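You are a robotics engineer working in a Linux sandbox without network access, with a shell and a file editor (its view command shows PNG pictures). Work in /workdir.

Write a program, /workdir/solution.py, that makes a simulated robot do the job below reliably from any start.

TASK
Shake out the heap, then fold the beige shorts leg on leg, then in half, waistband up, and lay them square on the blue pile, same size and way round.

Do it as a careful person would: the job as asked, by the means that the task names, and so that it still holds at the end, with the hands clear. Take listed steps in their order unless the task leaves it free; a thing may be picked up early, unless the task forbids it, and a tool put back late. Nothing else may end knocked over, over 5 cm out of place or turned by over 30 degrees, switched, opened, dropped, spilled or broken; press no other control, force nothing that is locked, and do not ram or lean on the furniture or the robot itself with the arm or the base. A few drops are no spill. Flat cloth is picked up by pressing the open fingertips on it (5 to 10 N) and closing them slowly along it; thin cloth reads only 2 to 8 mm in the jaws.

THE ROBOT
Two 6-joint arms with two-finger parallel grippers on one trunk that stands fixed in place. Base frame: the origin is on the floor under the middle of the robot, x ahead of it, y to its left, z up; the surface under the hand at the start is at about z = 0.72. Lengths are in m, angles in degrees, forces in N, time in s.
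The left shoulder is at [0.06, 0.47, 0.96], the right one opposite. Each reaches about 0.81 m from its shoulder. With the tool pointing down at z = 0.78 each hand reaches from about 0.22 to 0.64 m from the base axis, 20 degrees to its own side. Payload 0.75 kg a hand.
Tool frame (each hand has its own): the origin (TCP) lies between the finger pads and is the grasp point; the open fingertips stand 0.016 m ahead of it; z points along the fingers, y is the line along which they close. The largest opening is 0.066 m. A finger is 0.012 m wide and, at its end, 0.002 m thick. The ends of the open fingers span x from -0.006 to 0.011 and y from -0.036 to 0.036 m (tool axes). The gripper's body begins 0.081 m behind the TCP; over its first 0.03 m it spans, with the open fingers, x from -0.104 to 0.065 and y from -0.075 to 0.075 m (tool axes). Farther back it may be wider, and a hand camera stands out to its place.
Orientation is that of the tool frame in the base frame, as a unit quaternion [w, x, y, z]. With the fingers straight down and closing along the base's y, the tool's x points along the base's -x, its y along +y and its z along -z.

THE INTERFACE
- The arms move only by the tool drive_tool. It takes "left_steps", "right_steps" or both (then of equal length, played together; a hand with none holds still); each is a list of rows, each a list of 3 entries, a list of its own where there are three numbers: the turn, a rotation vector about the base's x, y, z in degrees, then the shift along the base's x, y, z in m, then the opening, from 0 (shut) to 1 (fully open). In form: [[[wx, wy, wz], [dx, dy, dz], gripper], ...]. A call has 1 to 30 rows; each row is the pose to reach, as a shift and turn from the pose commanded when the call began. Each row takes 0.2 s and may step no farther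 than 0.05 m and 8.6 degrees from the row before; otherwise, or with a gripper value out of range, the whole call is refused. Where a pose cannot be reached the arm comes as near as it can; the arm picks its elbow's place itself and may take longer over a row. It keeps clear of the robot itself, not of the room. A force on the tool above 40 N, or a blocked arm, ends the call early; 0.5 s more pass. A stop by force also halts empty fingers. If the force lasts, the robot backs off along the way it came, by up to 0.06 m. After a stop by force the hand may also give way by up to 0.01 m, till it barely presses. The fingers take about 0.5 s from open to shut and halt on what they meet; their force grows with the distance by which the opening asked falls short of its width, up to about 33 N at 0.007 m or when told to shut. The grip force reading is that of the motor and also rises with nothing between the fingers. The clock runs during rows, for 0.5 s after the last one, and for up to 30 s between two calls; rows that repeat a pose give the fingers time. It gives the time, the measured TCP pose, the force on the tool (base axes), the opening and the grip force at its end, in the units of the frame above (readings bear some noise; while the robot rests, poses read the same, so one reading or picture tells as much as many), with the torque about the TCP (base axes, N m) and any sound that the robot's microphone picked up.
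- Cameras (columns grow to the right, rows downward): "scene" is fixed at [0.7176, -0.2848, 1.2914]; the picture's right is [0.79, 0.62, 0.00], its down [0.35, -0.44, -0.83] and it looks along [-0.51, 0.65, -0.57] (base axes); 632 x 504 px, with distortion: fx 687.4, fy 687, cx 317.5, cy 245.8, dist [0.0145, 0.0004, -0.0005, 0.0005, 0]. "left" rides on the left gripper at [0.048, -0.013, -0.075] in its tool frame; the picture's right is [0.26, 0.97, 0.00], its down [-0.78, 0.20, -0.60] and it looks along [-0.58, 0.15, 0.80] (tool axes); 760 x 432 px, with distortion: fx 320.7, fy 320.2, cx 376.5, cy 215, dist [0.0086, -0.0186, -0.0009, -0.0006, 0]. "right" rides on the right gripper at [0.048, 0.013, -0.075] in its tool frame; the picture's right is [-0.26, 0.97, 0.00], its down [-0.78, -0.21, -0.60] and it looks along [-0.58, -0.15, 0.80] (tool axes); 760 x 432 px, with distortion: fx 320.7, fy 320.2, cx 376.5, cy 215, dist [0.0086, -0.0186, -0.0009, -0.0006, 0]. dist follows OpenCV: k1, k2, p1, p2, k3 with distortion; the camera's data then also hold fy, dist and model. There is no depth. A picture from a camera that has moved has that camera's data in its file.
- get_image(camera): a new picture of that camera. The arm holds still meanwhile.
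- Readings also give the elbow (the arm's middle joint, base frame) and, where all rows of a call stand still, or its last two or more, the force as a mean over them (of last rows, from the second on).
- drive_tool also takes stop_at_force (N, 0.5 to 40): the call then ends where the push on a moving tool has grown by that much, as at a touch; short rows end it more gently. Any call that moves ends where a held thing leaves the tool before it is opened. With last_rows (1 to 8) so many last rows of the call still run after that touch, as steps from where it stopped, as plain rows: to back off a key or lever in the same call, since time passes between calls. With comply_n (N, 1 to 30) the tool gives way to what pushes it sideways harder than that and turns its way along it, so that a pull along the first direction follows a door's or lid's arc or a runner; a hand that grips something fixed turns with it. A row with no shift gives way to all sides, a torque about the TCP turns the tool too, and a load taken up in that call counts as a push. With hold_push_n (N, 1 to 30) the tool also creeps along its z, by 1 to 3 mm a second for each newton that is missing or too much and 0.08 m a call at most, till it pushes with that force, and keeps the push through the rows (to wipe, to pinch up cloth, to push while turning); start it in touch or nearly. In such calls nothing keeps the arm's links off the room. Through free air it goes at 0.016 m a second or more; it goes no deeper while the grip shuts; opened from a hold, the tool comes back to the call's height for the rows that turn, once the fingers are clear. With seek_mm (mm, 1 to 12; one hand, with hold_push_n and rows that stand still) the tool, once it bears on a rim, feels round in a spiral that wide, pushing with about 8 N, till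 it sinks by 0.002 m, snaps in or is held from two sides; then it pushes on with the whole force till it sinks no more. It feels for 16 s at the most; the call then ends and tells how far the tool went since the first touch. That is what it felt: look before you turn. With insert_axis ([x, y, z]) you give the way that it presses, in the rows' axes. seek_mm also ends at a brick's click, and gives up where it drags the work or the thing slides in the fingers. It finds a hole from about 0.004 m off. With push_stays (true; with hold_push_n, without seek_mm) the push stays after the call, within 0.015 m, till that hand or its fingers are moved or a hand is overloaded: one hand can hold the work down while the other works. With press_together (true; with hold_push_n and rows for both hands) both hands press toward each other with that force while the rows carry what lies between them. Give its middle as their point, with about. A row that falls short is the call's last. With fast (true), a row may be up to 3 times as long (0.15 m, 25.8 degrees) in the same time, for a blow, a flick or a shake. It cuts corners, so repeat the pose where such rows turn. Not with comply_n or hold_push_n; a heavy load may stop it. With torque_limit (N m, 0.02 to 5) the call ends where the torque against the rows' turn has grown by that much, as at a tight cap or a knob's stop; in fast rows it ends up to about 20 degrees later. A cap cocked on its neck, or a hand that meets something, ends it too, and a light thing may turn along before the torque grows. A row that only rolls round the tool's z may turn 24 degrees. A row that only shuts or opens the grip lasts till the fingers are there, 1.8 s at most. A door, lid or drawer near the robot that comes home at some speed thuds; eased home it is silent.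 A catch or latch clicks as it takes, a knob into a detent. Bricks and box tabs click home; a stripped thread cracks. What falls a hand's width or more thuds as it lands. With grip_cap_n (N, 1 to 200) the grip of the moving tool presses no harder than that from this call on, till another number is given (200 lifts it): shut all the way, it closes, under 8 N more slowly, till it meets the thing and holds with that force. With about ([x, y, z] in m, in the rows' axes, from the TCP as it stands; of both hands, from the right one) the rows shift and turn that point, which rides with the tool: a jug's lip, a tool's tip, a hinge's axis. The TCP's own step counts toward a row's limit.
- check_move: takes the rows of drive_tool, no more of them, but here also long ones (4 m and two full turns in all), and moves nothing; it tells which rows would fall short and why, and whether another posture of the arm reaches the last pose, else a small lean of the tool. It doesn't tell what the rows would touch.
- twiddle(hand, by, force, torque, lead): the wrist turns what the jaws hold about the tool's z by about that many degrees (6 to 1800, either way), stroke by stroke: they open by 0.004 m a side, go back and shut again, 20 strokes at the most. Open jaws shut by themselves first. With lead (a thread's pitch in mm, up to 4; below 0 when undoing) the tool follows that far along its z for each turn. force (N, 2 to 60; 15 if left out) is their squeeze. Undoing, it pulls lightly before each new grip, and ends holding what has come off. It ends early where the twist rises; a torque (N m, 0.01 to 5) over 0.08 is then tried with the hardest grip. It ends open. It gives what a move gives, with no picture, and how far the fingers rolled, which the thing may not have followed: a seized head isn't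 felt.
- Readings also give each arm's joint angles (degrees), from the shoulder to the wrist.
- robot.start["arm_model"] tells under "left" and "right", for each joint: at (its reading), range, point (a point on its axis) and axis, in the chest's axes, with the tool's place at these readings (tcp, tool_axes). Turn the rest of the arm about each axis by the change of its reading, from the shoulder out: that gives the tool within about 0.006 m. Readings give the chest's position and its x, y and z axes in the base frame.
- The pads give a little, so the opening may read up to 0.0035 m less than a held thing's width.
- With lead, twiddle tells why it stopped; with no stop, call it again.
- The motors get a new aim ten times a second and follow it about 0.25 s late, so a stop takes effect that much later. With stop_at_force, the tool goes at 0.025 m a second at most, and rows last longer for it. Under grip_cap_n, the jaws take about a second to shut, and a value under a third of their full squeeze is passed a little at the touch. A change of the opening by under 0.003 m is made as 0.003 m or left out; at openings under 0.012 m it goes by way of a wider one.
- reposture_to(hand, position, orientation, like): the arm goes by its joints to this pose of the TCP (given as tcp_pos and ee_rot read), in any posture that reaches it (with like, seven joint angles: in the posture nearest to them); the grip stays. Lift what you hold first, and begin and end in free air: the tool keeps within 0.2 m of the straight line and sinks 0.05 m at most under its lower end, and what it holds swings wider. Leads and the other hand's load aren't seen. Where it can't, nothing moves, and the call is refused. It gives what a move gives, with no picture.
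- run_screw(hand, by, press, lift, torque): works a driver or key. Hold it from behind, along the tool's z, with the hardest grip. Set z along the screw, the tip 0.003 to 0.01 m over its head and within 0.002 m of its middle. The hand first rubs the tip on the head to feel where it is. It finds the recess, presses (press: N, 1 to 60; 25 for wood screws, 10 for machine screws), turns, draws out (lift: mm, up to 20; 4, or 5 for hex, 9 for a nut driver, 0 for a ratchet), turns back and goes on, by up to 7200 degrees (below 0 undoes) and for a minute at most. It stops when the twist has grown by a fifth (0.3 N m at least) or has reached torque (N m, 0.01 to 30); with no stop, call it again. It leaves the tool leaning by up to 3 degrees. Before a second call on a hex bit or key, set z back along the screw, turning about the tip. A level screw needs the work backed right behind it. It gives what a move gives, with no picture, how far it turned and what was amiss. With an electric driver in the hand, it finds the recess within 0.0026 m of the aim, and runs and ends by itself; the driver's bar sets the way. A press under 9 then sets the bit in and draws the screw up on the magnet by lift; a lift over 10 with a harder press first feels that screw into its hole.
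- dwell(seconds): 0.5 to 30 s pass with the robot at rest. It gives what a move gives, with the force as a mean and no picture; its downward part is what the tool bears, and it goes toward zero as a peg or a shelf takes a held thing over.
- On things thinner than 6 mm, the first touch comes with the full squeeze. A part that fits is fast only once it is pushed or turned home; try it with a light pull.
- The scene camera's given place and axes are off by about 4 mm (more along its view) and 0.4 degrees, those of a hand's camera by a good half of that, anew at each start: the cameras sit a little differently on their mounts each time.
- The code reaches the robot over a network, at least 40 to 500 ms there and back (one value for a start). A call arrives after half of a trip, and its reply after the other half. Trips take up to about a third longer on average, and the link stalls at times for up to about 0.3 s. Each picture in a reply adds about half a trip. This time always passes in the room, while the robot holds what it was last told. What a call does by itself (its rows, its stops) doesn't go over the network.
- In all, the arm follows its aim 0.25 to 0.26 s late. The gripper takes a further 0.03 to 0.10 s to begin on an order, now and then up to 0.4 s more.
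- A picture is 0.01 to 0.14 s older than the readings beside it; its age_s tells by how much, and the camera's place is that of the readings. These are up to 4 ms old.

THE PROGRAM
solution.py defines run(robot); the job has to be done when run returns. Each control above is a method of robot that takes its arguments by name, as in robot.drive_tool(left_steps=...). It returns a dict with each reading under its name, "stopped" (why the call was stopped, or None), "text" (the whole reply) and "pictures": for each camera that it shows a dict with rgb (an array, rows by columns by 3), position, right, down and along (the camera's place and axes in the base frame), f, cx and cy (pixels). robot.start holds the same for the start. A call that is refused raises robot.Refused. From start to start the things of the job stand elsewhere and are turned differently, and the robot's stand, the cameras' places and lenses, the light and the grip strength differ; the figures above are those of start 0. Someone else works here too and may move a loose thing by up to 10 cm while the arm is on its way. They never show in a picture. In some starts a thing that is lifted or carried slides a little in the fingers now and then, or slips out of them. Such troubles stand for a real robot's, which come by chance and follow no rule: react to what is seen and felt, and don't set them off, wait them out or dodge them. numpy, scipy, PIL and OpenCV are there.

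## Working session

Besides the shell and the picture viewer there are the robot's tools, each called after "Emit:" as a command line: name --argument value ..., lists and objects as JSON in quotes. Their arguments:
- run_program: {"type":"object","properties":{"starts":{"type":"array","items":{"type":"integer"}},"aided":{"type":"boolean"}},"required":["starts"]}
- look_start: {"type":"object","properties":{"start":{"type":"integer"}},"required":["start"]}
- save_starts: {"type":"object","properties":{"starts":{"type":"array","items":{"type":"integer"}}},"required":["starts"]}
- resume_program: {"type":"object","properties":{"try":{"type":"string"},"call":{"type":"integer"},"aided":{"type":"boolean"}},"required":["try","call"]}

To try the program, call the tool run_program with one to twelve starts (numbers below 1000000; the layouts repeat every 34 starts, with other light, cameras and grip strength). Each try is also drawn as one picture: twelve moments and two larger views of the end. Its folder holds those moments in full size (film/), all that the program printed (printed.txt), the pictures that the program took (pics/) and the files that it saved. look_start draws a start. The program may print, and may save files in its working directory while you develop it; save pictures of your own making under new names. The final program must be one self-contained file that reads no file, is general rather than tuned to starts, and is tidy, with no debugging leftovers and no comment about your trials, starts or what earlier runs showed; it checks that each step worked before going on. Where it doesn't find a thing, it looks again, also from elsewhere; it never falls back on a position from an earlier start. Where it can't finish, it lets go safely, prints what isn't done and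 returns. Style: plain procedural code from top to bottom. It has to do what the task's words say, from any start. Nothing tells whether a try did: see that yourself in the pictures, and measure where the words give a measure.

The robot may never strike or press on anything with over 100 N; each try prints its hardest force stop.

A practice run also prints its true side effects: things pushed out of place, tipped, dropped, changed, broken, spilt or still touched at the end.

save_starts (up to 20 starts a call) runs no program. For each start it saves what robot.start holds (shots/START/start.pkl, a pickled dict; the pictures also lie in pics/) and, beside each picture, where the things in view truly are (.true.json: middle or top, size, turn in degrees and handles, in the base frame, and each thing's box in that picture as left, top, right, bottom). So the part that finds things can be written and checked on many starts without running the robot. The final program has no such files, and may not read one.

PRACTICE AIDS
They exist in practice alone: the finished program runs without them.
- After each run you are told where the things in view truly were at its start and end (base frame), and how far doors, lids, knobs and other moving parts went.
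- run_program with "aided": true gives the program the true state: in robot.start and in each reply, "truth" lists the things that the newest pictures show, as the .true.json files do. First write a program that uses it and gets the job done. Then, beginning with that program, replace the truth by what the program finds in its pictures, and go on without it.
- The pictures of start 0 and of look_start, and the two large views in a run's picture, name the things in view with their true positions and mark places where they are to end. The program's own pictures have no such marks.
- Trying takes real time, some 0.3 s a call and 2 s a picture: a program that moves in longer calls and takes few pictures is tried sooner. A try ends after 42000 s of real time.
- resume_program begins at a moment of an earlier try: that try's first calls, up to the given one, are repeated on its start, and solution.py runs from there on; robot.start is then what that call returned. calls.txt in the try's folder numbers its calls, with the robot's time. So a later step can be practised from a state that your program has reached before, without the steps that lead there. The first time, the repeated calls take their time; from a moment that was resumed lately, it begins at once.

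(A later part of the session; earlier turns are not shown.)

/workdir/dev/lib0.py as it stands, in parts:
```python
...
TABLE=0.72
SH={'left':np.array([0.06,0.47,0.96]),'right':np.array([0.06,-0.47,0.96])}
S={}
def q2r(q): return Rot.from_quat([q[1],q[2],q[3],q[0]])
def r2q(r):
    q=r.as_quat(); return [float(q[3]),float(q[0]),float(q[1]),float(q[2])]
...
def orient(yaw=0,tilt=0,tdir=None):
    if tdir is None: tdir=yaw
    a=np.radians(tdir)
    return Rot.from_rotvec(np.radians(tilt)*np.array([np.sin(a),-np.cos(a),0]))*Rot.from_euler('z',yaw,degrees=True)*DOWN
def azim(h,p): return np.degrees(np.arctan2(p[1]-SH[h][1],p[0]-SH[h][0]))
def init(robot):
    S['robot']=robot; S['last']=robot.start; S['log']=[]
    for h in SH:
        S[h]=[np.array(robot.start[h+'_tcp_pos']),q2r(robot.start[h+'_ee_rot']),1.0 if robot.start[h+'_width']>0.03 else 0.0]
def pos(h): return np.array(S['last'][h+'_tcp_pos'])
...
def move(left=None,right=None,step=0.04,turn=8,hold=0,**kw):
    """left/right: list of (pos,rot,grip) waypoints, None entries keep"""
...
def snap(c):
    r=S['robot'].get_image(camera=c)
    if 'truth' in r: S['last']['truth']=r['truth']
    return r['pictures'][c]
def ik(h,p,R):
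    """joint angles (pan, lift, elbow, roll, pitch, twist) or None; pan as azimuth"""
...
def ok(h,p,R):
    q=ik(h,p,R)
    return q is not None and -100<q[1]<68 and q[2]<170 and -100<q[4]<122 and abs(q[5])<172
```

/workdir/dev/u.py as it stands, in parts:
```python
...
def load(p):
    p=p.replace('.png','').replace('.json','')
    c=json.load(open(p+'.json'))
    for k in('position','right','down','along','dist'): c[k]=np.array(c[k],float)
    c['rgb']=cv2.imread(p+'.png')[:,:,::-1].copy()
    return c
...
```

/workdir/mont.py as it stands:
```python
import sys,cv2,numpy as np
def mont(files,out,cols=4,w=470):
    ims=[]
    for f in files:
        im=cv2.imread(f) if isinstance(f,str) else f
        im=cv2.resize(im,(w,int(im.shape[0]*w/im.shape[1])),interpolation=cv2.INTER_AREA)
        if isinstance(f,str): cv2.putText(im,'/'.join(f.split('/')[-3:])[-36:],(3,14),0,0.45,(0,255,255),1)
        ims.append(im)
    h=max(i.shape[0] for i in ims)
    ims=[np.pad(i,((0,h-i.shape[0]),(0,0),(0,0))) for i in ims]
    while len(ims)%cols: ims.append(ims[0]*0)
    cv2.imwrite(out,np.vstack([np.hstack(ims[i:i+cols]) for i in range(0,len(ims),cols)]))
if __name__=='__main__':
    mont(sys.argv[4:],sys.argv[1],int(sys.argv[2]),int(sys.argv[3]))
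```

```bash
cd /workdir; python3 - <<'E'
import pickle
d={}
for i in range(36):
    s=pickle.load(open(f'shots/{i}/start.pkl','rb')); d[i]=s['left_tcp_pos']+s['right_tcp_pos']
open('dev/ids.py','w').write('IDS='+repr(d)+'''
def which(robot):
    v=np.array(robot.start['left_tcp_pos']+robot.start['right_tcp_pos'])
    return min(IDS,key=lambda i:np.linalg.norm(v-IDS[i]))
''')
E
cat > dev/lib1.py <<'E'
import builtins
T0=time.time()
def print(*a):
    with open('log.txt','a') as f: builtins.print('[%d]'%(time.time()-T0),*a,file=f)
OTHER={'left':'right','right':'left'}; SG={'left':1,'right':-1}
def report(tag,hands=SH):
    r=S['last']
    for h in hands:
        print(tag,'t=%.1f'%r['time_s'],h,'pos',np.round(pos(h),3),'err',np.round((pos(h)-S[h][0])*1000).astype(int),'F',r[h+'_force'],'w',r[h+'_width'],'g',r[h+'_grasp_force'])
def truth(show=True):
    for t in S['last'].get('truth',[]) or []:
        if t['name'].startswith('beige'):
            S['T']=t
            if show: print('   TRUTH own',t['own_corners'],'neck',t['neck'],'c',t['centre'],'top',t['top_z'],'open',t['lies_open'],{k:v for k,v in t.items() if k not in('name','box','own_corners','neck','centre','top_z','lies_open','corners')})
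            return t
    print('   no truth'); return S['T']
def wrap(a): return (a+180)%360-180
def grasp_rot(h,p,close,prefer=None,min_lean=0):
    """tool whose fingers close along direction close (deg), leaning about that line as reach needs"""
    a=azim(h,p); yaw=close+90
    prefer=a if prefer is None else prefer
    if abs(wrap(yaw-prefer))>90: yaw+=180
    tdir=yaw if abs(wrap(yaw-a))<90 else yaw+180
    for lean in range(min_lean,56,5):
        R=orient(yaw,lean,tdir)
        if ok(h,[p[0],p[1],0.722],R) and ok(h,[p[0]+.01*np.cos(np.radians(a)),p[1]+.01*np.sin(np.radians(a)),0.73],R): return R
    return None
def best_rot(h,p,close,**kw):
    for d in (0,10,-10,20,-20,30,-30,45,-45,60,-60,75,-75,90):
        R=grasp_rot(h,p,close+d,**kw)
        if R is not None: return R
    print('UNREACHABLE',h,p); return orient(azim(h,p),45)
def tipz(R):
    M=R.as_matrix(); return -min(M[2,2]*0.016+M[2,0]*0.011,M[2,2]*0.016-M[2,0]*0.006)
def pinch(spec,opening=0.8,push=6,hover=0.08,base=TABLE,nclose=5,shots=True):
    """spec: hand -> (xy,R)"""
    tg={}
    for h,(p,R) in spec.items():
        tg[h]=np.array([p[0],p[1],base+tipz(R)])-0.016*R.as_matrix()[:,2]*[1,1,0]
    move(**{h:[(tg[h]+[0,0,hover],spec[h][1],opening),(tg[h]+[0,0,0.014],None,opening,3)] for h in spec},step=0.049,turn=8.4)
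    report('hover',spec)
    move(**{h:(None,None,opening,4) for h in spec},hold_push_n=push,insert_axis=[0,0,-1]); report('press',spec)
    if shots:
        for h in spec: snap(h)
    move(**{h:(None,None,0,nclose) for h in spec},hold_push_n=push,insert_axis=[0,0,-1]); report('shut',spec)
    for h in spec: S[h][0][2]=pos(h)[2]-0.006
def shake(hands,amp=(0,0,-0.1),n=2):
    w={h:[(S[h][0]+np.array(amp)*k,None,None) for _ in range(n) for k in (1,0)] for h in hands}
    move(**w,step=0.149,fast=True,hold=1); report('shake',hands)
def look_rot(h,p,target,roll=0):
    """tool pose at p so that target shows above the fingertips"""
    d=np.array(target)-p; yaw=np.degrees(np.arctan2(d[1],d[0])); el=np.degrees(np.arctan2(np.hypot(d[0],d[1]),-d[2]))
    return orient(yaw,el-22)
E
cat > dev/e4.py <<'E'
def spread(y,width,toward):
    L=np.array([0.42,y+width/2,1.3]);Rr=np.array([0.42,y-width/2,1.3])
    move(left=(L,orient(-45,65),0),right=(Rr,orient(45,65),0),step=0.049); report('spread')
    shake(SH); snap('scene'); truth()
    def at(x,z,t): return dict(left=([x,L[1],z],orient(-40,t),0),right=([x,Rr[1],z],orient(40,t),0))
    pts=[(0.62,1.2,70),(0.68,1.08,65),(0.55,0.92,50),(0.26,0.77,40),(0.25,0.745,40)] if toward else [(0.27,1.28,50),(0.27,1.14,50),(0.42,0.94,50),(0.66,0.78,50),(0.67,0.75,50)]
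    move(left=[at(*p)['left'] for p in pts],right=[at(*p)['right'] for p in pts],step=0.049); report('laid'); 
    move(**{h:[(None,None,0.7,2),(S[h][0]+[0,SG[h]*0.04,0.03],None,0.8),(S[h][0]+[-0.0 if toward else -0.1,SG[h]*0.04,0.15],None,1)] for h in SH},step=0.049)
    survey(y)
def survey(y):
    move(left=([0.30,y+0.2,1.17],orient(-20,-5),1),right=([0.30,min(y-0.25,-0.17),1.17],orient(35,0),1),step=0.12,turn=20,fast=True,hold=1)
    snap('left');snap('right');snap('scene');truth()
def hang(h,y,z=1.44):
    p=np.array([0.40,y,z]); 
    move(**{h:[(S[h][0]+[0,0,0.15],None,0),(p,orient(azim(h,p),90),0)],OTHER[h]:[(S[OTHER[h]][0],None,1),watch(OTHER[h],p)]},step=0.08,turn=14,fast=True); report('hang',[h])
    shake([h]); snap(OTHER[h]); snap('scene'); truth()
def watch(h,p):
    q=np.array([0.30,p[1]+SG[h]*0.36,1.05]); return (q,look_rot(h,q,[p[0],p[1],1.05]),1)
def run(robot):
    init(robot); n=which(robot); T=truth(); c=np.array(T['centre']); own=np.array(T['own_corners'])
    print('start',n); y=c[1]
    if n in (0,4,8,12,3,1):
        h='left' if own[3][1]>c[1] else 'right'; g=OTHER[h]
        d=own[3]-c; a=np.degrees(np.arctan2(d[1],d[0]))
        q=np.array([0.30,y+SG[g]*0.36,1.05]); move(**{g:(q,orient(azim(g,q),20),1)},step=0.049)
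        pinch({h:(own[3],best_rot(h,own[3],a+90))},opening={0:1,4:0.8,8:0.6,12:0.8,3:0.8,1:0.8}[n],hover=0.13,push={12:4,3:9}.get(n,6))
        hang(h,0.06*SG[h])
        T=truth(False); w=np.array(T['own_corners'][2]); a=azim(g,w); R=orient(a+SG[g]*-20,75); z=R.as_matrix()[:,2]
        move(**{g:(w-0.08*z,R,1)},step=0.049); snap(g); T=truth(); w=np.array(T['own_corners'][2])
        move(**{g:[(w+0.012*z,R,1,3),(None,None,1),(None,None,0,2)]},hold=1); report('air',[g]); snap(g); truth()
        spread(min(y,0.08),0.37,n in(0,4,3,1))
    else:
        h='left'
        q=np.array([0.30,y-0.36,1.05]); move(right=(q,orient(azim('right',q),20),1),step=0.049)
        if n in (10,18,26):
            R=best_rot(h,c,azim(h,c)+90)
            move(left=[([c[0],c[1],0.9],R,1),([c[0],c[1],0.785],R,1),(None,None,0,3)],hold=1,step=0.049); report('top',[h])
        else:
            d=own[1]-c; a=np.degrees(np.arctan2(d[1],d[0]))
            pinch({h:(own[1],best_rot(h,own[1],a+90))},hover=0.13)
        for k in range(2 if n in (10,18,26) else 1):
            g=OTHER[h]
            hang(h,0.08*SG[h],1.46)
            T=truth(False); i=np.argmin(np.array(T['own_corners'])[:,2]); w=np.array(T['own_corners'][i])
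            zz=S[h][0][2]-(w[2]-0.72)
            p0=np.array([0.33,0.03*SG[h],zz-0.04]); p1=np.array([0.33,0.28*SG[h],zz-0.2])
            move(**{h:[(p0,None,0),(p1,orient(azim(h,p1),60),0)]},step=0.049); snap(g); snap('scene'); T=truth(); w=np.array(T['own_corners'][i])
            d=np.array(T['centre'])-w; d[2]=0; d/=np.linalg.norm(d); w=w+0.012*d
            pinch({g:(w,best_rot(g,w,np.degrees(np.arctan2(d[1],d[0]))+90,min_lean=25))})
            if k==0 and n in (10,18,26):
                move(**{h:[(S[h][0]*[1,1,0]+[0,-0.05,0.95],None,0),(None,None,1,2)]},step=0.049); h=g
        spread(min(y,0.08),0.58,True)
E
cat dev/lib0.py dev/lib1.py dev/ids.py dev/e4.py > solution.py
cat > dev/mock.py <<'E'
import sys,pickle,json,numpy as np,os
from scipy.spatial.transform import Rotation as Rot
sys.path.insert(0,'/workdir/dev')
import lib0
class R:
    class Refused(Exception): pass
    def __init__(s,n):
        s.start=pickle.load(open(f'/workdir/shots/{n}/start.pkl','rb')); s.start['truth']=json.load(open(f'/workdir/shots/{n}/pics/000_scene.true.json'))['things']
        s.r=dict(s.start); s.n=n
    def drive_tool(s,fast=False,**k):
        r=dict(s.r); n=0
        for h in('left','right'):
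            rows=k.get(h+'_steps')
            if rows is None: continue
            assert 1<=len(rows)<=30 and n in(0,len(rows)); n=len(rows)
            p0=np.array(r[h+'_tcp_pos']);R0=lib0.q2r(r[h+'_ee_rot']);pp,RR=p0,R0;bad=0
            for w,d,g in rows:
                p=p0+d;Q=Rot.from_rotvec(np.radians(w))*R0
                assert np.linalg.norm(p-pp)<=(0.15 if fast else 0.05) and np.degrees((Q*RR.inv()).magnitude())<=(25.8 if fast else 8.6)
                if not lib0.ok(h,p,Q) and not bad: print(s.n,'t',round(r['time_s'],1),'unreach',h,p.round(3),lib0.ik(h,p,Q));bad=1
                pp,RR=p,Q
            r[h+'_tcp_pos']=p.tolist();r[h+'_ee_rot']=lib0.r2q(Q);r[h+'_width']=max(g*0.066,0.004)
        r['time_s']+=0.2*n+0.6;s.r=r;return dict(r)
    def get_image(s,camera): return {'pictures':s.start['pictures'],'truth':s.start['truth']}
    def dwell(s,seconds): s.r['time_s']+=seconds; return dict(s.r)
os.chdir('/workdir/tmp')
for n in map(int,sys.argv[1:]):
    g={};exec(compile(open('/workdir/solution.py').read(),'/workdir/solution.py','exec'),g); r=R(n); g['run'](r); print(n,'time',r.r['time_s'])
E
python3 dev/mock.py 0 4 8 12 3 1 10 18 26 14 27 31
```

```text
0 t 13.8 unreach right [0.522 0.024 0.723] [ 39.42257195  70.72596901  68.67296754 -42.33081128 -40.90458288
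  26.98178115]
0 time 28.8
4 time 28.2
8 time 29.000000000000004
12 time 28.599999999999998
3 time 28.599999999999998
1 time 27.6
10 t 41.8 unreach left [0.25  0.349 0.766] [-22.74340918  24.33245236 170.93094752  13.50637511 -54.73059025
   5.48890588]
10 time 45.2
18 t 41.8 unreach left [0.25  0.349 0.766] [-22.74340918  24.33245236 170.93094752  13.50637511 -54.73059025
   5.48890588]
18 time 45.2
26 t 42.2 unreach left [0.25  0.341 0.766] [-26.86736068  23.87909509 170.33145047  10.41104768 -53.91851319
   3.95736561]
26 time 45.6
14 t 26.2 unreach left [0.26  0.37  0.776] [ -9.7064809   18.64540981 170.89130689  25.68205543 -48.4324575
   6.41353162]
14 t 31.0 unreach left [0.25  0.37  0.751] [-10.74356441  32.99159494 170.68269615  20.93402809 -61.54967034
  12.89669069]
14 time 34.4
27 t 30.8 unreach left [0.25  0.349 0.766] [-22.74340918  24.33245236 170.93094752  13.50637511 -54.73059025
   5.48890588]
27 time 34.199999999999996
31 t 30.6 unreach left [0.25  0.349 0.766] [-22.74340918  24.33245236 170.93094752  13.50637511 -54.73059025
   5.48890588]
31 time 34.0
```

```bash
cd /workdir; sed -i 's/(0.26,0.77,40),(0.25,0.745,40)\]/(0.26,0.775,15),(0.25,0.752,15)]/' dev/e4.py; cat dev/lib0.py dev/lib1.py dev/ids.py dev/e4.py > solution.py; python3 dev/mock.py 10 14
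```

```text
10 time 45.2
14 time 34.4
```

Emit:
run_program --starts '[0,4,8,12,3,1,10,18,26,14,27,31]' --aided true

```text
start 0: the program ran to its end; ended at 37 s after 22 calls; force stops 0; side effects: none; picture: runs/007_start0/film.png
truly, at the start (base frame, m): beige shorts middle [0.449, 0.131, 0.753], its own corners (two of the hem, then the upper outer ends) [[0.403, 0.141, 0.721], [0.412, 0.012, 0.721], [0.517, 0.013, 0.726], [0.542, 0.161, 0.722]], the middle of its top edge [0.469, 0.055, 0.721], 18% lying open; folded blue shorts middle [0.417, 0.541, 0.752], turned -74.0 degrees; folded blue shorts middle [0.42, 0.548, 0.736], turned -77.0 degrees; pile board middle [0.419, 0.547, 0.724], turned -76.0 degrees; work basket middle [0.552, -0.249, 0.765], turned -9.0 degrees
truly, at the end (base frame, m): beige shorts middle [0.446, 0.267, 0.738], its own corners (two of the hem, then the upper outer ends) [[0.598, 0.219, 0.721], [0.367, 0.25, 0.722], [0.541, 0.121, 0.723], [0.244, 0.281, 0.732]], the middle of its top edge [0.401, 0.191, 0.73], 29% lying open

start 4: the program ran to its end; ended at 27 s after 22 calls; force stops 1, the hardest at 42 N; side effects: none; picture: runs/007_start4/film.png
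truly, at the start (base frame, m): beige shorts middle [0.449, 0.031, 0.753], its own corners (two of the hem, then the upper outer ends) [[0.403, 0.041, 0.721], [0.412, -0.089, 0.721], [0.517, -0.087, 0.726], [0.542, 0.061, 0.722]], the middle of its top edge [0.469, -0.045, 0.721], 18% lying open; folded blue shorts middle [0.394, 0.459, 0.752], turned -86.0 degrees
truly, at the end (base frame, m): beige shorts middle [0.45, 0.034, 0.749], its own corners (two of the hem, then the upper outer ends) [[0.404, 0.041, 0.721], [0.436, -0.1, 0.721], [0.536, -0.078, 0.726], [0.55, 0.063, 0.722]], the middle of its top edge [0.479, -0.042, 0.722], 19% lying open; work basket middle [0.697, -0.328, 0.765], turned 5.0 degrees; folded blue shorts middle [0.394, 0.459, 0.752], turned -86.0 degrees; pile board middle [0.398, 0.464, 0.724], turned -87.0 degrees; folded blue shorts middle [0.4, 0.465, 0.736], turned -89.0 degrees

start 8: the program ran to its end; ended at 33 s after 22 calls; force stops 2, the hardest at 47 N; side effects: none; picture: runs/007_start8/film.png
truly, at the start (base frame, m): beige shorts middle [0.449, 0.081, 0.753], its own corners (two of the hem, then the upper outer ends) [[0.403, 0.091, 0.721], [0.412, -0.039, 0.721], [0.517, -0.037, 0.726], [0.542, 0.111, 0.722]], the middle of its top edge [0.469, 0.005, 0.721], 18% lying open; folded blue shorts middle [0.391, 0.533, 0.752], turned -85.0 degrees; folded blue shorts middle [0.396, 0.54, 0.736], turned -88.0 degrees; pile board middle [0.394, 0.539, 0.724], turned -87.0 degrees; work basket middle [0.58, -0.293, 0.765], turned 5.0 degrees
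truly, at the end (base frame, m): beige shorts middle [0.449, 0.08, 0.753], its own corners (two of the hem, then the upper outer ends) [[0.403, 0.091, 0.721], [0.413, -0.04, 0.721], [0.517, -0.038, 0.726], [0.546, 0.101, 0.722]], the middle of its top edge [0.468, 0.004, 0.721], 18% lying open

start 12: the program ran to its end; ended at 36 s after 22 calls; force stops 1, the hardest at 42 N; side effects: none; picture: runs/007_start12/film.png
truly, at the start (base frame, m): beige shorts middle [0.449, 0.031, 0.753], its own corners (two of the hem, then the upper outer ends) [[0.403, 0.041, 0.721], [0.412, -0.088, 0.721], [0.517, -0.087, 0.726], [0.542, 0.061, 0.722]], the middle of its top edge [0.469, -0.045, 0.721], 18% lying open; folded blue shorts middle [0.403, 0.417, 0.752], turned -100.0 degrees; work basket middle [0.649, -0.315, 0.765], turned -17.0 degrees; folded blue shorts middle [0.41, 0.422, 0.736], turned -103.0 degrees; pile board middle [0.408, 0.421, 0.724], turned -101.0 degrees
truly, at the end (base frame, m): beige shorts middle [0.486, 0.015, 0.727], its own corners (two of the hem, then the upper outer ends) [[0.231, 0.252, 0.723], [0.277, -0.227, 0.736], [0.733, -0.133, 0.74], [0.684, 0.208, 0.723]], the middle of its top edge [0.715, 0.02, 0.722], 83% lying open

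start 3: the program ran to its end; ended at 36 s after 22 calls; force stops 0; side effects: none; picture: runs/007_start3/film.png
truly, at the start (base frame, m): beige shorts middle [0.449, -0.019, 0.753], its own corners (two of the hem, then the upper outer ends) [[0.403, -0.009, 0.721], [0.412, -0.139, 0.721], [0.517, -0.137, 0.726], [0.542, 0.011, 0.722]], the middle of its top edge [0.469, -0.095, 0.721], 18% lying open; work basket middle [0.638, -0.421, 0.765], turned -3.0 degrees; folded blue shorts middle [0.458, 0.425, 0.752], turned -75.0 degrees
truly, at the end (base frame, m): beige shorts middle [0.432, 0.171, 0.745], its own corners (two of the hem, then the upper outer ends) [[0.559, 0.211, 0.721], [0.282, 0.012, 0.722], [0.562, 0.083, 0.722], [0.254, 0.164, 0.745]], the middle of its top edge [0.435, 0.115, 0.768], 27% lying open

start 1: the program ran to its end; ended at 36 s after 22 calls; force stops 0; side effects: none; picture: runs/007_start1/film.png
truly, at the start (base frame, m): beige shorts middle [0.411, 0.089, 0.753], its own corners (two of the hem, then the upper outer ends) [[0.457, 0.079, 0.721], [0.448, 0.209, 0.721], [0.343, 0.207, 0.726], [0.318, 0.059, 0.722]], the middle of its top edge [0.391, 0.165, 0.721], 18% lying open; folded blue shorts middle [0.401, 0.532, 0.752], turned -90.0 degrees; work basket middle [0.597, -0.237, 0.765], turned -16.0 degrees; folded blue shorts middle [0.407, 0.538, 0.736], turned -93.0 degrees; pile board middle [0.405, 0.537, 0.724], turned -92.0 degrees
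truly, at the end (base frame, m): beige shorts middle [0.367, -0.016, 0.743], its own corners (two of the hem, then the upper outer ends) [[0.364, -0.105, 0.722], [0.436, 0.206, 0.722], [0.233, -0.103, 0.725], [0.379, 0.037, 0.749]], the middle of its top edge [0.323, -0.117, 0.735], 29% lying open

start 10: the program ran to its end; ended at 64 s after 34 calls; force stops 0; side effects: none; picture: runs/007_start10/film.png
truly, at the start (base frame, m): beige shorts middle [0.461, 0.039, 0.753], its own corners (two of the hem, then the upper outer ends) [[0.507, 0.029, 0.721], [0.498, 0.159, 0.721], [0.393, 0.157, 0.726], [0.368, 0.009, 0.722]], the middle of its top edge [0.441, 0.115, 0.721], 18% lying open; work basket middle [0.59, -0.285, 0.765], turned -9.0 degrees; folded blue shorts middle [0.421, 0.46, 0.752], turned -89.0 degrees
truly, at the end (base frame, m): beige shorts middle [0.427, 0.293, 0.758], its own corners (two of the hem, then the upper outer ends) [[0.665, 0.24, 0.734], [0.454, 0.304, 0.758], [0.464, 0.376, 0.772], [0.602, 0.304, 0.726]], the middle of its top edge [0.499, 0.316, 0.743], 24% lying open

start 18: the program ran to its end; ended at 52 s after 34 calls; force stops 0; side effects: none; picture: runs/007_start18/film.png
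truly, at the start (base frame, m): beige shorts middle [0.461, 0.039, 0.753], its own corners (two of the hem, then the upper outer ends) [[0.507, 0.029, 0.721], [0.498, 0.159, 0.721], [0.393, 0.157, 0.726], [0.368, 0.009, 0.722]], the middle of its top edge [0.441, 0.115, 0.721], 18% lying open; folded blue shorts middle [0.462, 0.507, 0.752], turned -84.0 degrees; folded blue shorts middle [0.467, 0.514, 0.736], turned -86.0 degrees
truly, at the end (base frame, m): beige shorts middle [0.352, -0.124, 0.747], its own corners (two of the hem, then the upper outer ends) [[0.378, -0.123, 0.721], [0.321, 0.184, 0.734], [0.286, -0.057, 0.726], [0.249, -0.278, 0.722]], the middle of its top edge [0.331, -0.233, 0.721], 30% lying open; work basket middle [0.591, -0.278, 0.765], turned 28.0 degrees; folded blue shorts middle [0.462, 0.507, 0.752], turned -84.0 degrees; pile board middle [0.465, 0.513, 0.724], turned -85.0 degrees; folded blue shorts middle [0.467, 0.514, 0.736], turned -86.0 degrees

start 26: the program ran to its end; ended at 66 s after 34 calls; force stops 0; side effects: none; picture: runs/007_start26/film.png
truly, at the start (base frame, m): beige shorts middle [0.449, 0.031, 0.753], its own corners (two of the hem, then the upper outer ends) [[0.403, 0.041, 0.721], [0.412, -0.089, 0.721], [0.517, -0.087, 0.726], [0.542, 0.061, 0.722]], the middle of its top edge [0.469, -0.045, 0.721], 18% lying open
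truly, at the end (base frame, m): beige shorts middle [0.509, 0.308, 0.751], its own corners (two of the hem, then the upper outer ends) [[0.4, 0.364, 0.761], [0.393, 0.271, 0.722], [0.652, 0.242, 0.755], [0.492, 0.378, 0.769]], the middle of its top edge [0.57, 0.253, 0.721], 27% lying open

start 14: the program ran to its end; ended at 48 s after 25 calls; force stops 0; side effects: none; picture: runs/007_start14/film.png
truly, at the start (base frame, m): beige shorts middle [0.461, 0.089, 0.753], its own corners (two of the hem, then the upper outer ends) [[0.507, 0.079, 0.721], [0.498, 0.209, 0.721], [0.393, 0.207, 0.726], [0.368, 0.059, 0.722]], the middle of its top edge [0.441, 0.165, 0.721], 18% lying open; folded blue shorts middle [0.412, 0.513, 0.752], turned -83.0 degrees; folded blue shorts middle [0.416, 0.519, 0.736], turned -86.0 degrees; pile board middle [0.415, 0.518, 0.724], turned -84.0 degrees
truly, at the end (base frame, m): beige shorts middle [0.365, 0.039, 0.733], its own corners (two of the hem, then the upper outer ends) [[0.606, -0.062, 0.736], [0.252, 0.365, 0.738], [0.413, -0.036, 0.721], [0.349, -0.133, 0.721]], the middle of its top edge [0.496, -0.089, 0.723], 54% lying open

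start 27: the program ran to its end; ended at 42 s after 25 calls; force stops 0; side effects: none; picture: runs/007_start27/film.png
truly, at the start (base frame, m): beige shorts middle [0.411, 0.039, 0.753], its own corners (two of the hem, then the upper outer ends) [[0.457, 0.029, 0.721], [0.448, 0.159, 0.721], [0.343, 0.157, 0.726], [0.318, 0.009, 0.722]], the middle of its top edge [0.391, 0.115, 0.721], 18% lying open; work basket middle [0.56, -0.316, 0.765], turned 7.0 degrees
truly, at the end (base frame, m): beige shorts middle [0.472, 0.269, 0.74], its own corners (two of the hem, then the upper outer ends) [[0.526, 0.221, 0.721], [0.287, 0.351, 0.722], [0.533, 0.403, 0.738], [0.33, 0.141, 0.731]], the middle of its top edge [0.377, 0.322, 0.722], 28% lying open

start 31: the program ran to its end; ended at 43 s after 25 calls; force stops 1, the hardest at 40 N; side effects: none; picture: runs/007_start31/film.png
truly, at the start (base frame, m): beige shorts middle [0.461, 0.039, 0.753], its own corners (two of the hem, then the upper outer ends) [[0.507, 0.029, 0.721], [0.498, 0.159, 0.721], [0.393, 0.157, 0.726], [0.368, 0.009, 0.722]], the middle of its top edge [0.441, 0.115, 0.721], 18% lying open; work basket middle [0.601, -0.261, 0.765], turned -21.0 degrees; folded blue shorts middle [0.427, 0.54, 0.752], turned -106.0 degrees; pile board middle [0.433, 0.544, 0.724], turned -107.0 degrees; folded blue shorts middle [0.434, 0.544, 0.736], turned -108.0 degrees
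truly, at the end (base frame, m): beige shorts middle [0.503, 0.297, 0.743], its own corners (two of the hem, then the upper outer ends) [[0.574, 0.297, 0.721], [0.279, 0.354, 0.73], [0.474, 0.381, 0.749], [0.397, 0.203, 0.729]], the middle of its top edge [0.447, 0.372, 0.735], 24% lying open
```

```bash
cd /workdir; ls runs; tail -qn1 runs/007*/log.txt
```

```text
002_start1
004_start0
005_start0
006_start0
006_start1
006_start12
007_start0
007_start1
007_start10
007_start12
007_start14
007_start18
007_start26
007_start27
007_start3
007_start31
007_start4
007_start8
[675]    TRUTH own [[0.598, 0.219, 0.721], [0.367, 0.25, 0.722], [0.541, 0.121, 0.723], [0.244, 0.281, 0.732]] neck [0.401, 0.191, 0.73] c [0.446, 0.267, 0.738] top 0.778 open 0.29 {}
[316]    TRUTH own [[0.364, -0.105, 0.722], [0.436, 0.206, 0.722], [0.233, -0.103, 0.725], [0.379, 0.037, 0.749]] neck [0.323, -0.117, 0.735] c [0.367, -0.016, 0.743] top 0.818 open 0.29 {}
[1257]    TRUTH own [[0.665, 0.24, 0.734], [0.454, 0.304, 0.758], [0.464, 0.376, 0.772], [0.602, 0.304, 0.726]] neck [0.499, 0.316, 0.743] c [0.427, 0.293, 0.758] top 0.821 open 0.24 {}
[707]    TRUTH own [[0.231, 0.252, 0.723], [0.277, -0.227, 0.736], [0.733, -0.133, 0.74], [0.684, 0.208, 0.723]] neck [0.715, 0.02, 0.722] c [0.486, 0.015, 0.727] top 0.76 open 0.83 {}
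[867]    TRUTH own [[0.606, -0.062, 0.736], [0.252, 0.365, 0.738], [0.413, -0.036, 0.721], [0.349, -0.133, 0.721]] neck [0.496, -0.089, 0.723] c [0.365, 0.039, 0.733] top 0.781 open 0.54 {}
[1023]    TRUTH own [[0.378, -0.123, 0.721], [0.321, 0.184, 0.734], [0.286, -0.057, 0.726], [0.249, -0.278, 0.722]] neck [0.331, -0.233, 0.721] c [0.352, -0.124, 0.747] top 0.839 open 0.3 {}
[1174]    TRUTH own [[0.4, 0.364, 0.761], [0.393, 0.271, 0.722], [0.652, 0.242, 0.755], [0.492, 0.378, 0.769]] neck [0.57, 0.253, 0.721] c [0.509, 0.308, 0.751] top 0.797 open 0.27 {}
[695]    TRUTH own [[0.526, 0.221, 0.721], [0.287, 0.351, 0.722], [0.533, 0.403, 0.738], [0.33, 0.141, 0.731]] neck [0.377, 0.322, 0.722] c [0.472, 0.269, 0.74] top 0.794 open 0.28 {}
[739]    TRUTH own [[0.559, 0.211, 0.721], [0.282, 0.012, 0.722], [0.562, 0.083, 0.722], [0.254, 0.164, 0.745]] neck [0.435, 0.115, 0.768] c [0.432, 0.171, 0.745] top 0.805 open 0.27 {}
[726]    TRUTH own [[0.574, 0.297, 0.721], [0.279, 0.354, 0.73], [0.474, 0.381, 0.749], [0.397, 0.203, 0.729]] neck [0.447, 0.372, 0.735] c [0.503, 0.297, 0.743] top 0.808 open 0.24 {}
[462]    TRUTH own [[0.404, 0.041, 0.721], [0.436, -0.1, 0.721], [0.536, -0.078, 0.726], [0.55, 0.063, 0.722]] neck [0.479, -0.042, 0.722] c [0.45, 0.034, 0.749] top 0.824 open 0.19 {}
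[235]    TRUTH own [[0.403, 0.091, 0.721], [0.413, -0.04, 0.721], [0.517, -0.038, 0.726], [0.546, 0.101, 0.722]] neck [0.468, 0.004, 0.721] c [0.449, 0.08, 0.753] top 0.834 open 0.18 {}
```

```bash
cd /workdir; for n in 12 0 14; do echo "== $n"; cut -c1-190 runs/007_start$n/log.txt; done; for n in 4 8 3 1 10 18 26 27 31; do echo "== $n"; grep -E "STOP|shut|hang|air|spread|top t" runs/007_start$n/log.txt | sed -E 's/pos.*F//' | cut -c1-130; done
```

```text
== 12
[0]    TRUTH own [[0.403, 0.041, 0.721], [0.412, -0.088, 0.721], [0.517, -0.087, 0.726], [0.542, 0.061, 0.722]] neck [0.469, -0.045, 0.721] c [0.449, 0.031, 0.753] top 0.835 open 0.18 {}
[0] start 12
[18] hover t=4.2 left pos [0.531 0.063 0.753] err [-2  3 -1] F [-10.8, 10.9, 6.4] w 0.0521 g 0.1
[64] press t=5.5 left pos [0.533 0.061 0.746] err [ 0  1 -7] F [-10.6, 11.3, 10.0] w 0.0518 g 0.1
[310] shut t=12.8 left pos [0.535 0.057 0.746] err [ 2 -2 -7] F [-6.2, 6.8, 10.0] w 0.003 g 10.8
[377] hang t=15.4 left pos [0.413 0.055 1.43 ] err [ 13  -5 -10] F [-10.2, 11.0, -16.2] w 0.003 g 10.3
[430] shake t=17.7 left pos [0.412 0.05  1.43 ] err [ 12 -10 -10] F [-10.6, 11.9, -20.2] w 0.003 g 10.4
[436]    TRUTH own [[0.507, 0.09, 0.967], [0.346, 0.023, 0.76], [0.423, -0.053, 1.081], [0.437, 0.041, 1.416]] neck [0.465, -0.014, 1.228] c [0.42, 0.056, 1.092] top 1.434 open 0.12 {}
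[470]    TRUTH own [[0.507, 0.08, 0.967], [0.331, 0.016, 0.763], [0.45, -0.064, 1.084], [0.437, 0.042, 1.416]] neck [0.475, -0.015, 1.229] c [0.42, 0.055, 1.093] top 1.434 open 0.12 {}
[519] air t=22.7 right pos [ 0.453 -0.054  1.077] err [-1 -1 -3] F [-8.3, -6.5, 0.0] w 0.0035 g 32.7
[521]    TRUTH own [[0.518, 0.077, 0.969], [0.351, 0.026, 0.761], [0.45, -0.065, 1.082], [0.437, 0.042, 1.416]] neck [0.469, -0.018, 1.229] c [0.429, 0.054, 1.092] top 1.434 open 0.11 {}
[551] spread t=24.3 left pos [0.432 0.204 1.294] err [ 12 -12  -6] F [10.0, -8.4, 6.5] w 0.003 g 10.9
[551] spread t=24.3 right pos [ 0.423 -0.144  1.285] err [  3  10 -15] F [0.9, 2.7, -6.6] w 0.0032 g 33.2
[575] shake t=26.0 left pos [0.424 0.207 1.29 ] err [  4  -9 -10] F [-7.7, 1.9, -11.4] w 0.0032 g 10.8
[575] shake t=26.0 right pos [ 0.413 -0.142  1.295] err [-7 12 -5] F [-7.0, -4.6, -12.0] w 0.0032 g 33.0
[576]    TRUTH own [[0.392, 0.238, 0.819], [0.375, -0.129, 0.836], [0.405, -0.15, 1.3], [0.44, 0.202, 1.274]] neck [0.424, 0.01, 1.296] c [0.418, 0.023, 1.069] top 1.311 open 0.12 {}
[675] STOPPED stopped in row 20 (right hand): the force on the tool passed its limit at 42 N (the readings are from after the stop); the commanded pose is now the measured one []
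[675] laid t=31.8 left pos [0.658 0.198 0.741] err [0 0 0] F [14.2, -4.8, -11.9] w 0.0032 g 11.0
[675] laid t=31.8 right pos [ 0.672 -0.129  0.814] err [0 0 0] F [10.4, 5.7, -4.8] w 0.0032 g 33.2
[707]    TRUTH own [[0.231, 0.252, 0.723], [0.277, -0.227, 0.736], [0.733, -0.133, 0.74], [0.684, 0.208, 0.723]] neck [0.715, 0.02, 0.722] c [0.486, 0.015, 0.727] top 0.76 open 0.83 {}
== 0
[0]    TRUTH own [[0.403, 0.141, 0.721], [0.412, 0.012, 0.721], [0.517, 0.013, 0.726], [0.542, 0.161, 0.722]] neck [0.469, 0.055, 0.721] c [0.449, 0.131, 0.753] top 0.835 open 0.18 {}
[0] start 0
[11] hover t=4.4 left pos [0.54  0.159 0.754] err [-2 -2  4] F [2.4, -2.3, 3.7] w 0.0661 g 0.0
[37] press t=5.8 left pos [0.541 0.159 0.742] err [-1 -2 -8] F [2.7, -1.4, 4.2] w 0.0661 g 0.0
[254] shut t=14.0 left pos [0.544 0.161 0.738] err [  2   0 -12] F [-3.1, 2.4, 10.6] w 0.0049 g 7.4
[309] hang t=16.6 left pos [0.407 0.055 1.428] err [  7  -5 -12] F [-8.2, 10.0, -15.8] w 0.0043 g 5.4
[355] shake t=18.9 left pos [0.408 0.053 1.431] err [ 8 -7 -9] F [-9.0, 12.6, -19.0] w 0.0043 g 5.3
[362]    TRUTH own [[0.381, -0.05, 0.974], [0.405, 0.14, 0.766], [0.288, 0.041, 1.088], [0.417, 0.038, 1.419]] neck [0.34, 0.013, 1.241] c [0.416, 0.038, 1.097] top 1.433 open 0.13 {}
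[403]    TRUTH own [[0.396, -0.052, 0.974], [0.396, 0.117, 0.763], [0.307, 0.05, 1.083], [0.416, 0.038, 1.419]] neck [0.348, 0.017, 1.238] c [0.42, 0.032, 1.097] top 1.433 open 0.12 {}
[450] air t=23.4 right pos [0.308 0.061 1.081] err [0 0 1] F [-6.8, -10.1, -1.2] w 0.0 g 25.0
[453]    TRUTH own [[0.363, -0.019, 0.972], [0.437, 0.13, 0.765], [0.341, 0.112, 1.083], [0.416, 0.038, 1.419]] neck [0.35, 0.055, 1.237] c [0.422, 0.039, 1.097] top 1.433 open 0.12 {}
[487] spread t=25.5 left pos [0.429 0.26  1.293] err [ 9 -5 -7] F [9.8, -4.2, 6.0] w 0.0043 g 4.8
[487] spread t=25.5 right pos [ 0.421 -0.104  1.303] err [1 1 3] F [-8.1, -7.6, -10.6] w 0.0 g 25.1
[519] shake t=27.2 left pos [0.424 0.262 1.292] err [ 5 -3 -8] F [-8.3, 1.5, -12.5] w 0.0043 g 5.4
[519] shake t=27.2 right pos [ 0.421 -0.104  1.302] err [1 1 2] F [-7.9, -9.6, -11.9] w 0.0 g 25.7
[522]    TRUTH own [[0.419, 0.154, 0.828], [0.457, 0.246, 0.722], [0.308, 0.222, 0.949], [0.432, 0.254, 1.276]] neck [0.364, 0.208, 1.101] c [0.427, 0.244, 0.957] top 1.29 open 0.13 {}
[611] STOPPED None [('left hand out of reach, approached as far as the arm can', "row 21 (row 21: the arm would meet the robot's body; short by 0.008 m and 0.0 degrees)"), ('right hand out o
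[611] laid t=32.3 left pos [0.256 0.263 0.765] err [0 0 0] F [1.3, -2.4, 3.2] w 0.0043 g 5.6
[611] laid t=32.3 right pos [ 0.253 -0.106  0.768] err [0 0 0] F [0.9, 0.4, 5.6] w 0.0 g 25.8
[675]    TRUTH own [[0.598, 0.219, 0.721], [0.367, 0.25, 0.722], [0.541, 0.121, 0.723], [0.244, 0.281, 0.732]] neck [0.401, 0.191, 0.73] c [0.446, 0.267, 0.738] top 0.778 open 0.29 {}
== 14
[0]    TRUTH own [[0.507, 0.079, 0.721], [0.498, 0.209, 0.721], [0.393, 0.207, 0.726], [0.368, 0.059, 0.722]] neck [0.441, 0.165, 0.721] c [0.461, 0.089, 0.753] top 0.835 open 0.18 {}
[0] start 14
[13] hover t=5.7 left pos [0.494 0.211 0.756] err [-4  2  6] F [1.2, -0.8, 4.6] w 0.0539 g 0.0
[49] press t=7.6 left pos [0.492 0.212 0.742] err [-6  3 -8] F [-6.2, 3.2, 4.8] w 0.051 g 0.1
[145] shut t=10.7 left pos [0.497 0.21  0.74 ] err [ -1   1 -10] F [-5.6, 3.1, 11.1] w 0.0043 g 20.4
[214] hang t=13.3 left pos [0.403 0.08  1.45 ] err [  3   0 -10] F [-9.7, 9.2, -18.9] w 0.0043 g 20.2
[271] shake t=16.0 left pos [0.408 0.079 1.455] err [ 8 -1 -5] F [-9.7, 11.4, -21.6] w 0.0041 g 20.3
[281]    TRUTH own [[0.458, 0.112, 0.883], [0.436, 0.077, 1.423], [0.361, 0.122, 1.074], [0.446, -0.016, 0.904]] neck [0.308, -0.011, 0.998] c [0.413, 0.049, 1.144] top 1.479 open 0.12 {}
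[359]    TRUTH own [[0.367, 0.062, 0.722], [0.356, 0.279, 1.052], [0.316, 0.224, 0.721], [0.356, -0.092, 0.728]] neck [0.248, 0.068, 0.724] c [0.354, 0.137, 0.827] top 1.113 open 0.27 {}
[456] hover t=23.0 right pos [0.361 0.063 0.754] err [-5 -4  1] F [-9.3, -12.8, 5.9] w 0.0531 g 0.1
[500] press t=24.5 right pos [0.362 0.065 0.746] err [-5 -2 -7] F [-8.4, -10.5, 6.9] w 0.0528 g 0.2
[698] shut t=32.3 right pos [0.365 0.068 0.742] err [ -2   1 -11] F [-4.7, -6.9, 9.2] w 0.009 g 3.3
[751] spread t=35.6 left pos [0.412 0.345 1.296] err [ -8 -25  -4] F [-6.5, -14.6, -9.1] w 0.0046 g 21.4
[751] spread t=35.6 right pos [ 0.408 -0.175  1.28 ] err [-12  35 -20] F [3.7, 14.8, -6.3] w 0.0023 g 33.2
[771] shake t=37.2 left pos [0.404 0.344 1.301] err [-16 -26   1] F [-6.4, -15.0, -10.3] w 0.0043 g 21.0
[771] shake t=37.2 right pos [ 0.403 -0.18   1.289] err [-17  30 -11] F [-8.8, 7.1, -11.6] w 0.0023 g 32.5
[774]    TRUTH own [[0.464, 0.003, 0.932], [0.428, 0.337, 1.258], [0.352, -0.045, 1.099], [0.329, -0.167, 1.137]] neck [0.388, -0.06, 0.995] c [0.408, 0.016, 1.167] top 1.311 open 0.19 {}
[835] STOPPED None [('left hand out of reach, approached as far as the arm can', "row 21 (row 21: the arm would meet the robot's body; short by 0.007 m and 0.0 degrees)"), ('right hand out o
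[835] laid t=42.7 left pos [0.257 0.356 0.767] err [0 0 0] F [3.3, -11.0, 0.3] w 0.0026 g 33.1
[835] laid t=42.7 right pos [ 0.252 -0.193  0.772] err [0 0 0] F [4.0, 15.5, 3.8] w 0.0023 g 32.5
[867]    TRUTH own [[0.606, -0.062, 0.736], [0.252, 0.365, 0.738], [0.413, -0.036, 0.721], [0.349, -0.133, 0.721]] neck [0.496, -0.089, 0.723] c [0.365, 0.039, 0.733] top 0.781 open 0.54 {}
== 4
[324] shut t=12.8 left  [-5.0, 5.9, 12.3] w 0.0086 g 3.6
[367] STOPPED stopped in row 4 (left hand): the held thing left the tool; the commanded pose is now the measured one []
[367] hang t=14.2 left  [-12.6, 14.8, 0.0] w 0.0 g 4.6
[410] STOPPED stopped in row 9 (right hand): the force on the tool passed its limit at 42 N (the readings are from after the stop)
[413] STOPPED None [('right hand out of reach, approached as far as the arm can', 'row 1 (row 1: joint 6 at its end (1 is at the s
[413] air t=20.5 right  [4.8, 2.6, -6.7] w 0.066 g 0.0
[418] STOPPED None [('right hand out of reach, approached as far as the arm can', 'row 1 (row 1: joint 6 at its end (1 is at the s
[418] spread t=21.8 left  [13.4, -16.3, -4.3] w 0.0 g 5.5
[418] spread t=21.8 right  [4.0, 1.4, -6.9] w 0.0 g 24.6
[421] STOPPED None [('right hand out of reach, approached as far as the arm can', 'row 1 (row 1: joint 6 at its end (1 is at the s
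[445] STOPPED None [('right hand out of reach, approached as far as the arm can', 'row 1 (row 1: joint 6 at its end (1 is at the s
[456] STOPPED None [('right hand out of reach, approached as far as the arm can', 'row 3 (row 3: joint 6 at its end (1 is at the s
[458] STOPPED None [('right hand out of reach, approached as far as the arm can', 'row 1 (row 1: joint 6 at its end (1 is at the s
== 8
[113] shut t=7.4 left  [-14.1, 11.4, 9.7] w 0.0 g 19.7
[172] hang t=10.0 left  [-9.1, 8.3, -13.2] w 0.0 g 19.4
[187] STOPPED stopped in row 9 (right hand): the force on the tool passed its limit at 47 N (the readings are from after the stop)
[192] STOPPED stopped in row 4 (right hand): the force on the tool passed its limit at 40 N (the readings are from after the stop)
[192] air t=16.6 right  [10.2, 6.8, -7.9] w 0.0661 g 0.1
[200] spread t=19.7 left  [9.6, -5.6, 7.2] w 0.0 g 19.5
[200] spread t=19.7 right  [-7.0, -8.6, -11.4] w 0.0 g 17.9
== 3
[346] shut t=12.8 left  [-6.1, 7.7, 13.5] w 0.0032 g 10.6
[433] hang t=15.5 left  [-10.4, 10.7, -18.6] w 0.0029 g 9.8
[555] air t=22.3 right  [-7.1, -6.7, -0.9] w 0.0 g 25.3
[583] spread t=24.4 left  [10.6, -8.0, 5.6] w 0.0029 g 9.8
[583] spread t=24.4 right  [-0.8, -0.8, -7.1] w 0.0 g 25.6
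[693] STOPPED None [('left hand out of reach, approached as far as the arm can', "row 21 (row 21: the arm would meet the robot's b
== 1
[179] shut t=12.9 right  [-3.6, -4.9, 10.3] w 0.0023 g 10.2
[240] STOPPED stopped in row 10 (right hand): the held thing left the tool; the commanded pose is now the measured one []
[240] hang t=15.7 right  [10.5, 13.5, 13.5] w 0.0 g 0.1
[275] STOPPED None [('left hand out of reach, approached as far as the arm can', "row 8 (row 8: the arm would meet the robot's bod
[279] STOPPED None [('left hand out of reach, approached as far as the arm can', "row 1 (row 1: the arm would meet the robot's bod
[279] air t=21.1 left  [-4.9, 5.8, 3.8] w 0.0661 g 0.1
[286] spread t=24.3 left  [-7.1, 2.9, -9.6] w 0.0 g 23.1
[286] spread t=24.3 right  [8.7, 8.4, 7.5] w 0.0 g 0.0
[302] STOPPED None [('left hand out of reach, approached as far as the arm can', "row 21 (row 21: the arm would meet the robot's b
== 10
[126] top t=6.4 left  [8.1, -8.6, 4.6] w 0.0116 g 21.1
[210] hang t=9.0 left  [-9.5, 10.8, -19.7] w 0.0093 g 16.5
[675] shut t=28.0 right  [-3.6, -3.1, 9.3] w 0.0029 g 7.4
[734] STOPPED None [('left hand out of reach, approached as far as the arm can', 'row 4 (row 4: joint 4, 6 at its end (1 is at the
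[734] hang t=31.3 right  [8.4, 9.6, 0.0] w 0.002 g 6.0
[794] STOPPED None [('right hand out of reach, approached as far as the arm can', 'row 7 (row 7: joint 6 at its end (1 is at the s
[1005] shut t=47.3 left  [-4.4, 6.2, 10.0] w 0.0061 g 6.5
[1059] STOPPED stopped in row 13 (right hand): the held thing left the tool; the commanded pose is now the measured one []
[1059] spread t=51.3 left  [-4.3, 0.1, -7.1] w 0.0043 g 21.9
[1059] spread t=51.3 right  [-4.5, -2.1, -6.2] w 0.0 g 0.0
[1184] STOPPED None [('left hand out of reach, approached as far as the arm can', "row 21 (row 21: the arm can't take that pose fr
== 18
[292] top t=11.8 left  [-3.7, 5.5, 4.7] w 0.0087 g 16.2
[358] hang t=14.3 left  [-9.7, 12.0, -21.3] w 0.0076 g 12.4
[714] shut t=30.5 right  [-8.1, -9.1, 10.8] w 0.0081 g 20.9
[785] STOPPED None [('left hand out of reach, approached as far as the arm can', 'row 4 (row 4: joint 4, 6 at its end (1 is at the
[785] hang t=33.9 right  [11.0, 14.4, -0.3] w 0.0073 g 18.0
[863] STOPPED None [('right hand out of reach, approached as far as the arm can', 'row 8 (row 8: joint 6 at its end (1 is at the s
[886] STOPPED None [('left hand out of reach, approached as far as the arm can', 'row 1 (row 1: joint 4, 6 at its end (1 is at the
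[946] shut t=44.2 left  [1.0, 1.5, 6.2] w 0.0 g 25.1
[960] STOPPED None [('left hand out of reach, approached as far as the arm can', 'row 1 (row 1: joint 4, 6 at its end (1 is at the
[960] spread t=45.1 left  [0.7, -2.1, -9.9] w 0.0 g 25.3
[960] spread t=45.1 right  [1.2, -0.6, -9.0] w 0.007 g 17.7
[975] STOPPED None [('right hand out of reach, approached as far as the arm can', 'row 1 (row 1: joint 6 at its end (1 is at the s
[995] STOPPED None [('left hand out of reach, approached as far as the arm can', 'row 1 (row 1: joint 4, 6 at its end (1 is at the
[1012] STOPPED None [('left hand out of reach, approached as far as the arm can', 'row 3 (row 3: joint 4, 6 at its end (1 is at th
[1020] STOPPED None [('left hand out of reach, approached as far as the arm can', "row 1 (row 1: the arm can't take that pose from
== 26
[100] top t=6.2 left  [-10.0, 11.3, 4.0] w 0.007 g 33.6
[184] hang t=8.9 left  [-10.0, 10.3, -19.9] w 0.0057 g 32.9
[691] shut t=30.0 right  [-5.0, -9.1, 10.8] w 0.0029 g 4.6
[751] STOPPED None [('left hand out of reach, approached as far as the arm can', 'row 4 (row 4: joint 4, 6 at its end (1 is at the
[751] hang t=33.6 right  [7.3, 15.6, 0.8] w 0.0027 g 3.8
[817] STOPPED None [('right hand out of reach, approached as far as the arm can', "row 5 (row 5: the arm can't take that pose from
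[985] shut t=49.0 left  [-1.2, 3.3, 9.8] w 0.0084 g 33.2
[1023] spread t=52.3 left  [-8.1, -7.2, -10.1] w 0.0068 g 28.5
[1023] spread t=52.3 right  [-8.4, 4.4, -10.6] w 0.003 g 5.3
[1045] STOPPED stopped in row 5 (right hand): the held thing left the tool; the commanded pose is now the measured one []
[1114] STOPPED None [('left hand out of reach, approached as far as the arm can', "row 21 (row 21: the arm would meet the robot's 
== 27
[229] shut t=14.3 left  [-8.3, 6.4, 11.4] w 0.0032 g 9.1
[281] hang t=16.9 left  [-7.8, 9.7, -17.6] w 0.0021 g 5.5
[437] STOPPED None [('right hand out of reach, approached as far as the arm can', 'row 6 (row 6: joint 4, 6 at its end (1 is at th
[502] shut t=27.8 right  [-0.7, -0.9, 4.8] w 0.0 g 25.7
[549] spread t=31.0 left  [-8.5, -1.8, -11.2] w 0.0019 g 5.2
[549] spread t=31.0 right  [-6.8, -1.6, -10.3] w 0.0 g 26.3
[666] STOPPED None [('left hand out of reach, approached as far as the arm can', "row 21 (row 21: the arm can't take that pose fro
== 31
[239] shut t=14.8 left  [-2.4, 1.8, 10.7] w 0.0039 g 10.0
[291] hang t=17.4 left  [-8.3, 10.2, -16.9] w 0.0032 g 7.2
[474] STOPPED None [('right hand out of reach, approached as far as the arm can', 'row 6 (row 6: joint 4 at its end (1 is at the s
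[522] STOPPED stopped in row 2 (right hand): the force on the tool passed its limit at 40 N (the readings are from after the stop)
[522] shut t=28.5 right  [-0.2, -2.1, -1.6] w 0.042 g 0.0
[565] spread t=31.5 left  [-6.9, -0.4, -10.1] w 0.0032 g 7.4
[565] spread t=31.5 right  [-7.7, -2.3, -8.4] w 0.0 g 25.7
[693] STOPPED None [('left hand out of reach, approached as far as the arm can', "row 21 (row 21: the arm can't take that pose fro
```

```bash
cd /workdir; python3 mont.py tmp/a.png 3 630 $(ls runs/007_start12/pics/*.png | tail -n +4) $(ls runs/007_start14/pics/*.png | tail -n 3)
```

```text
(no output)
```

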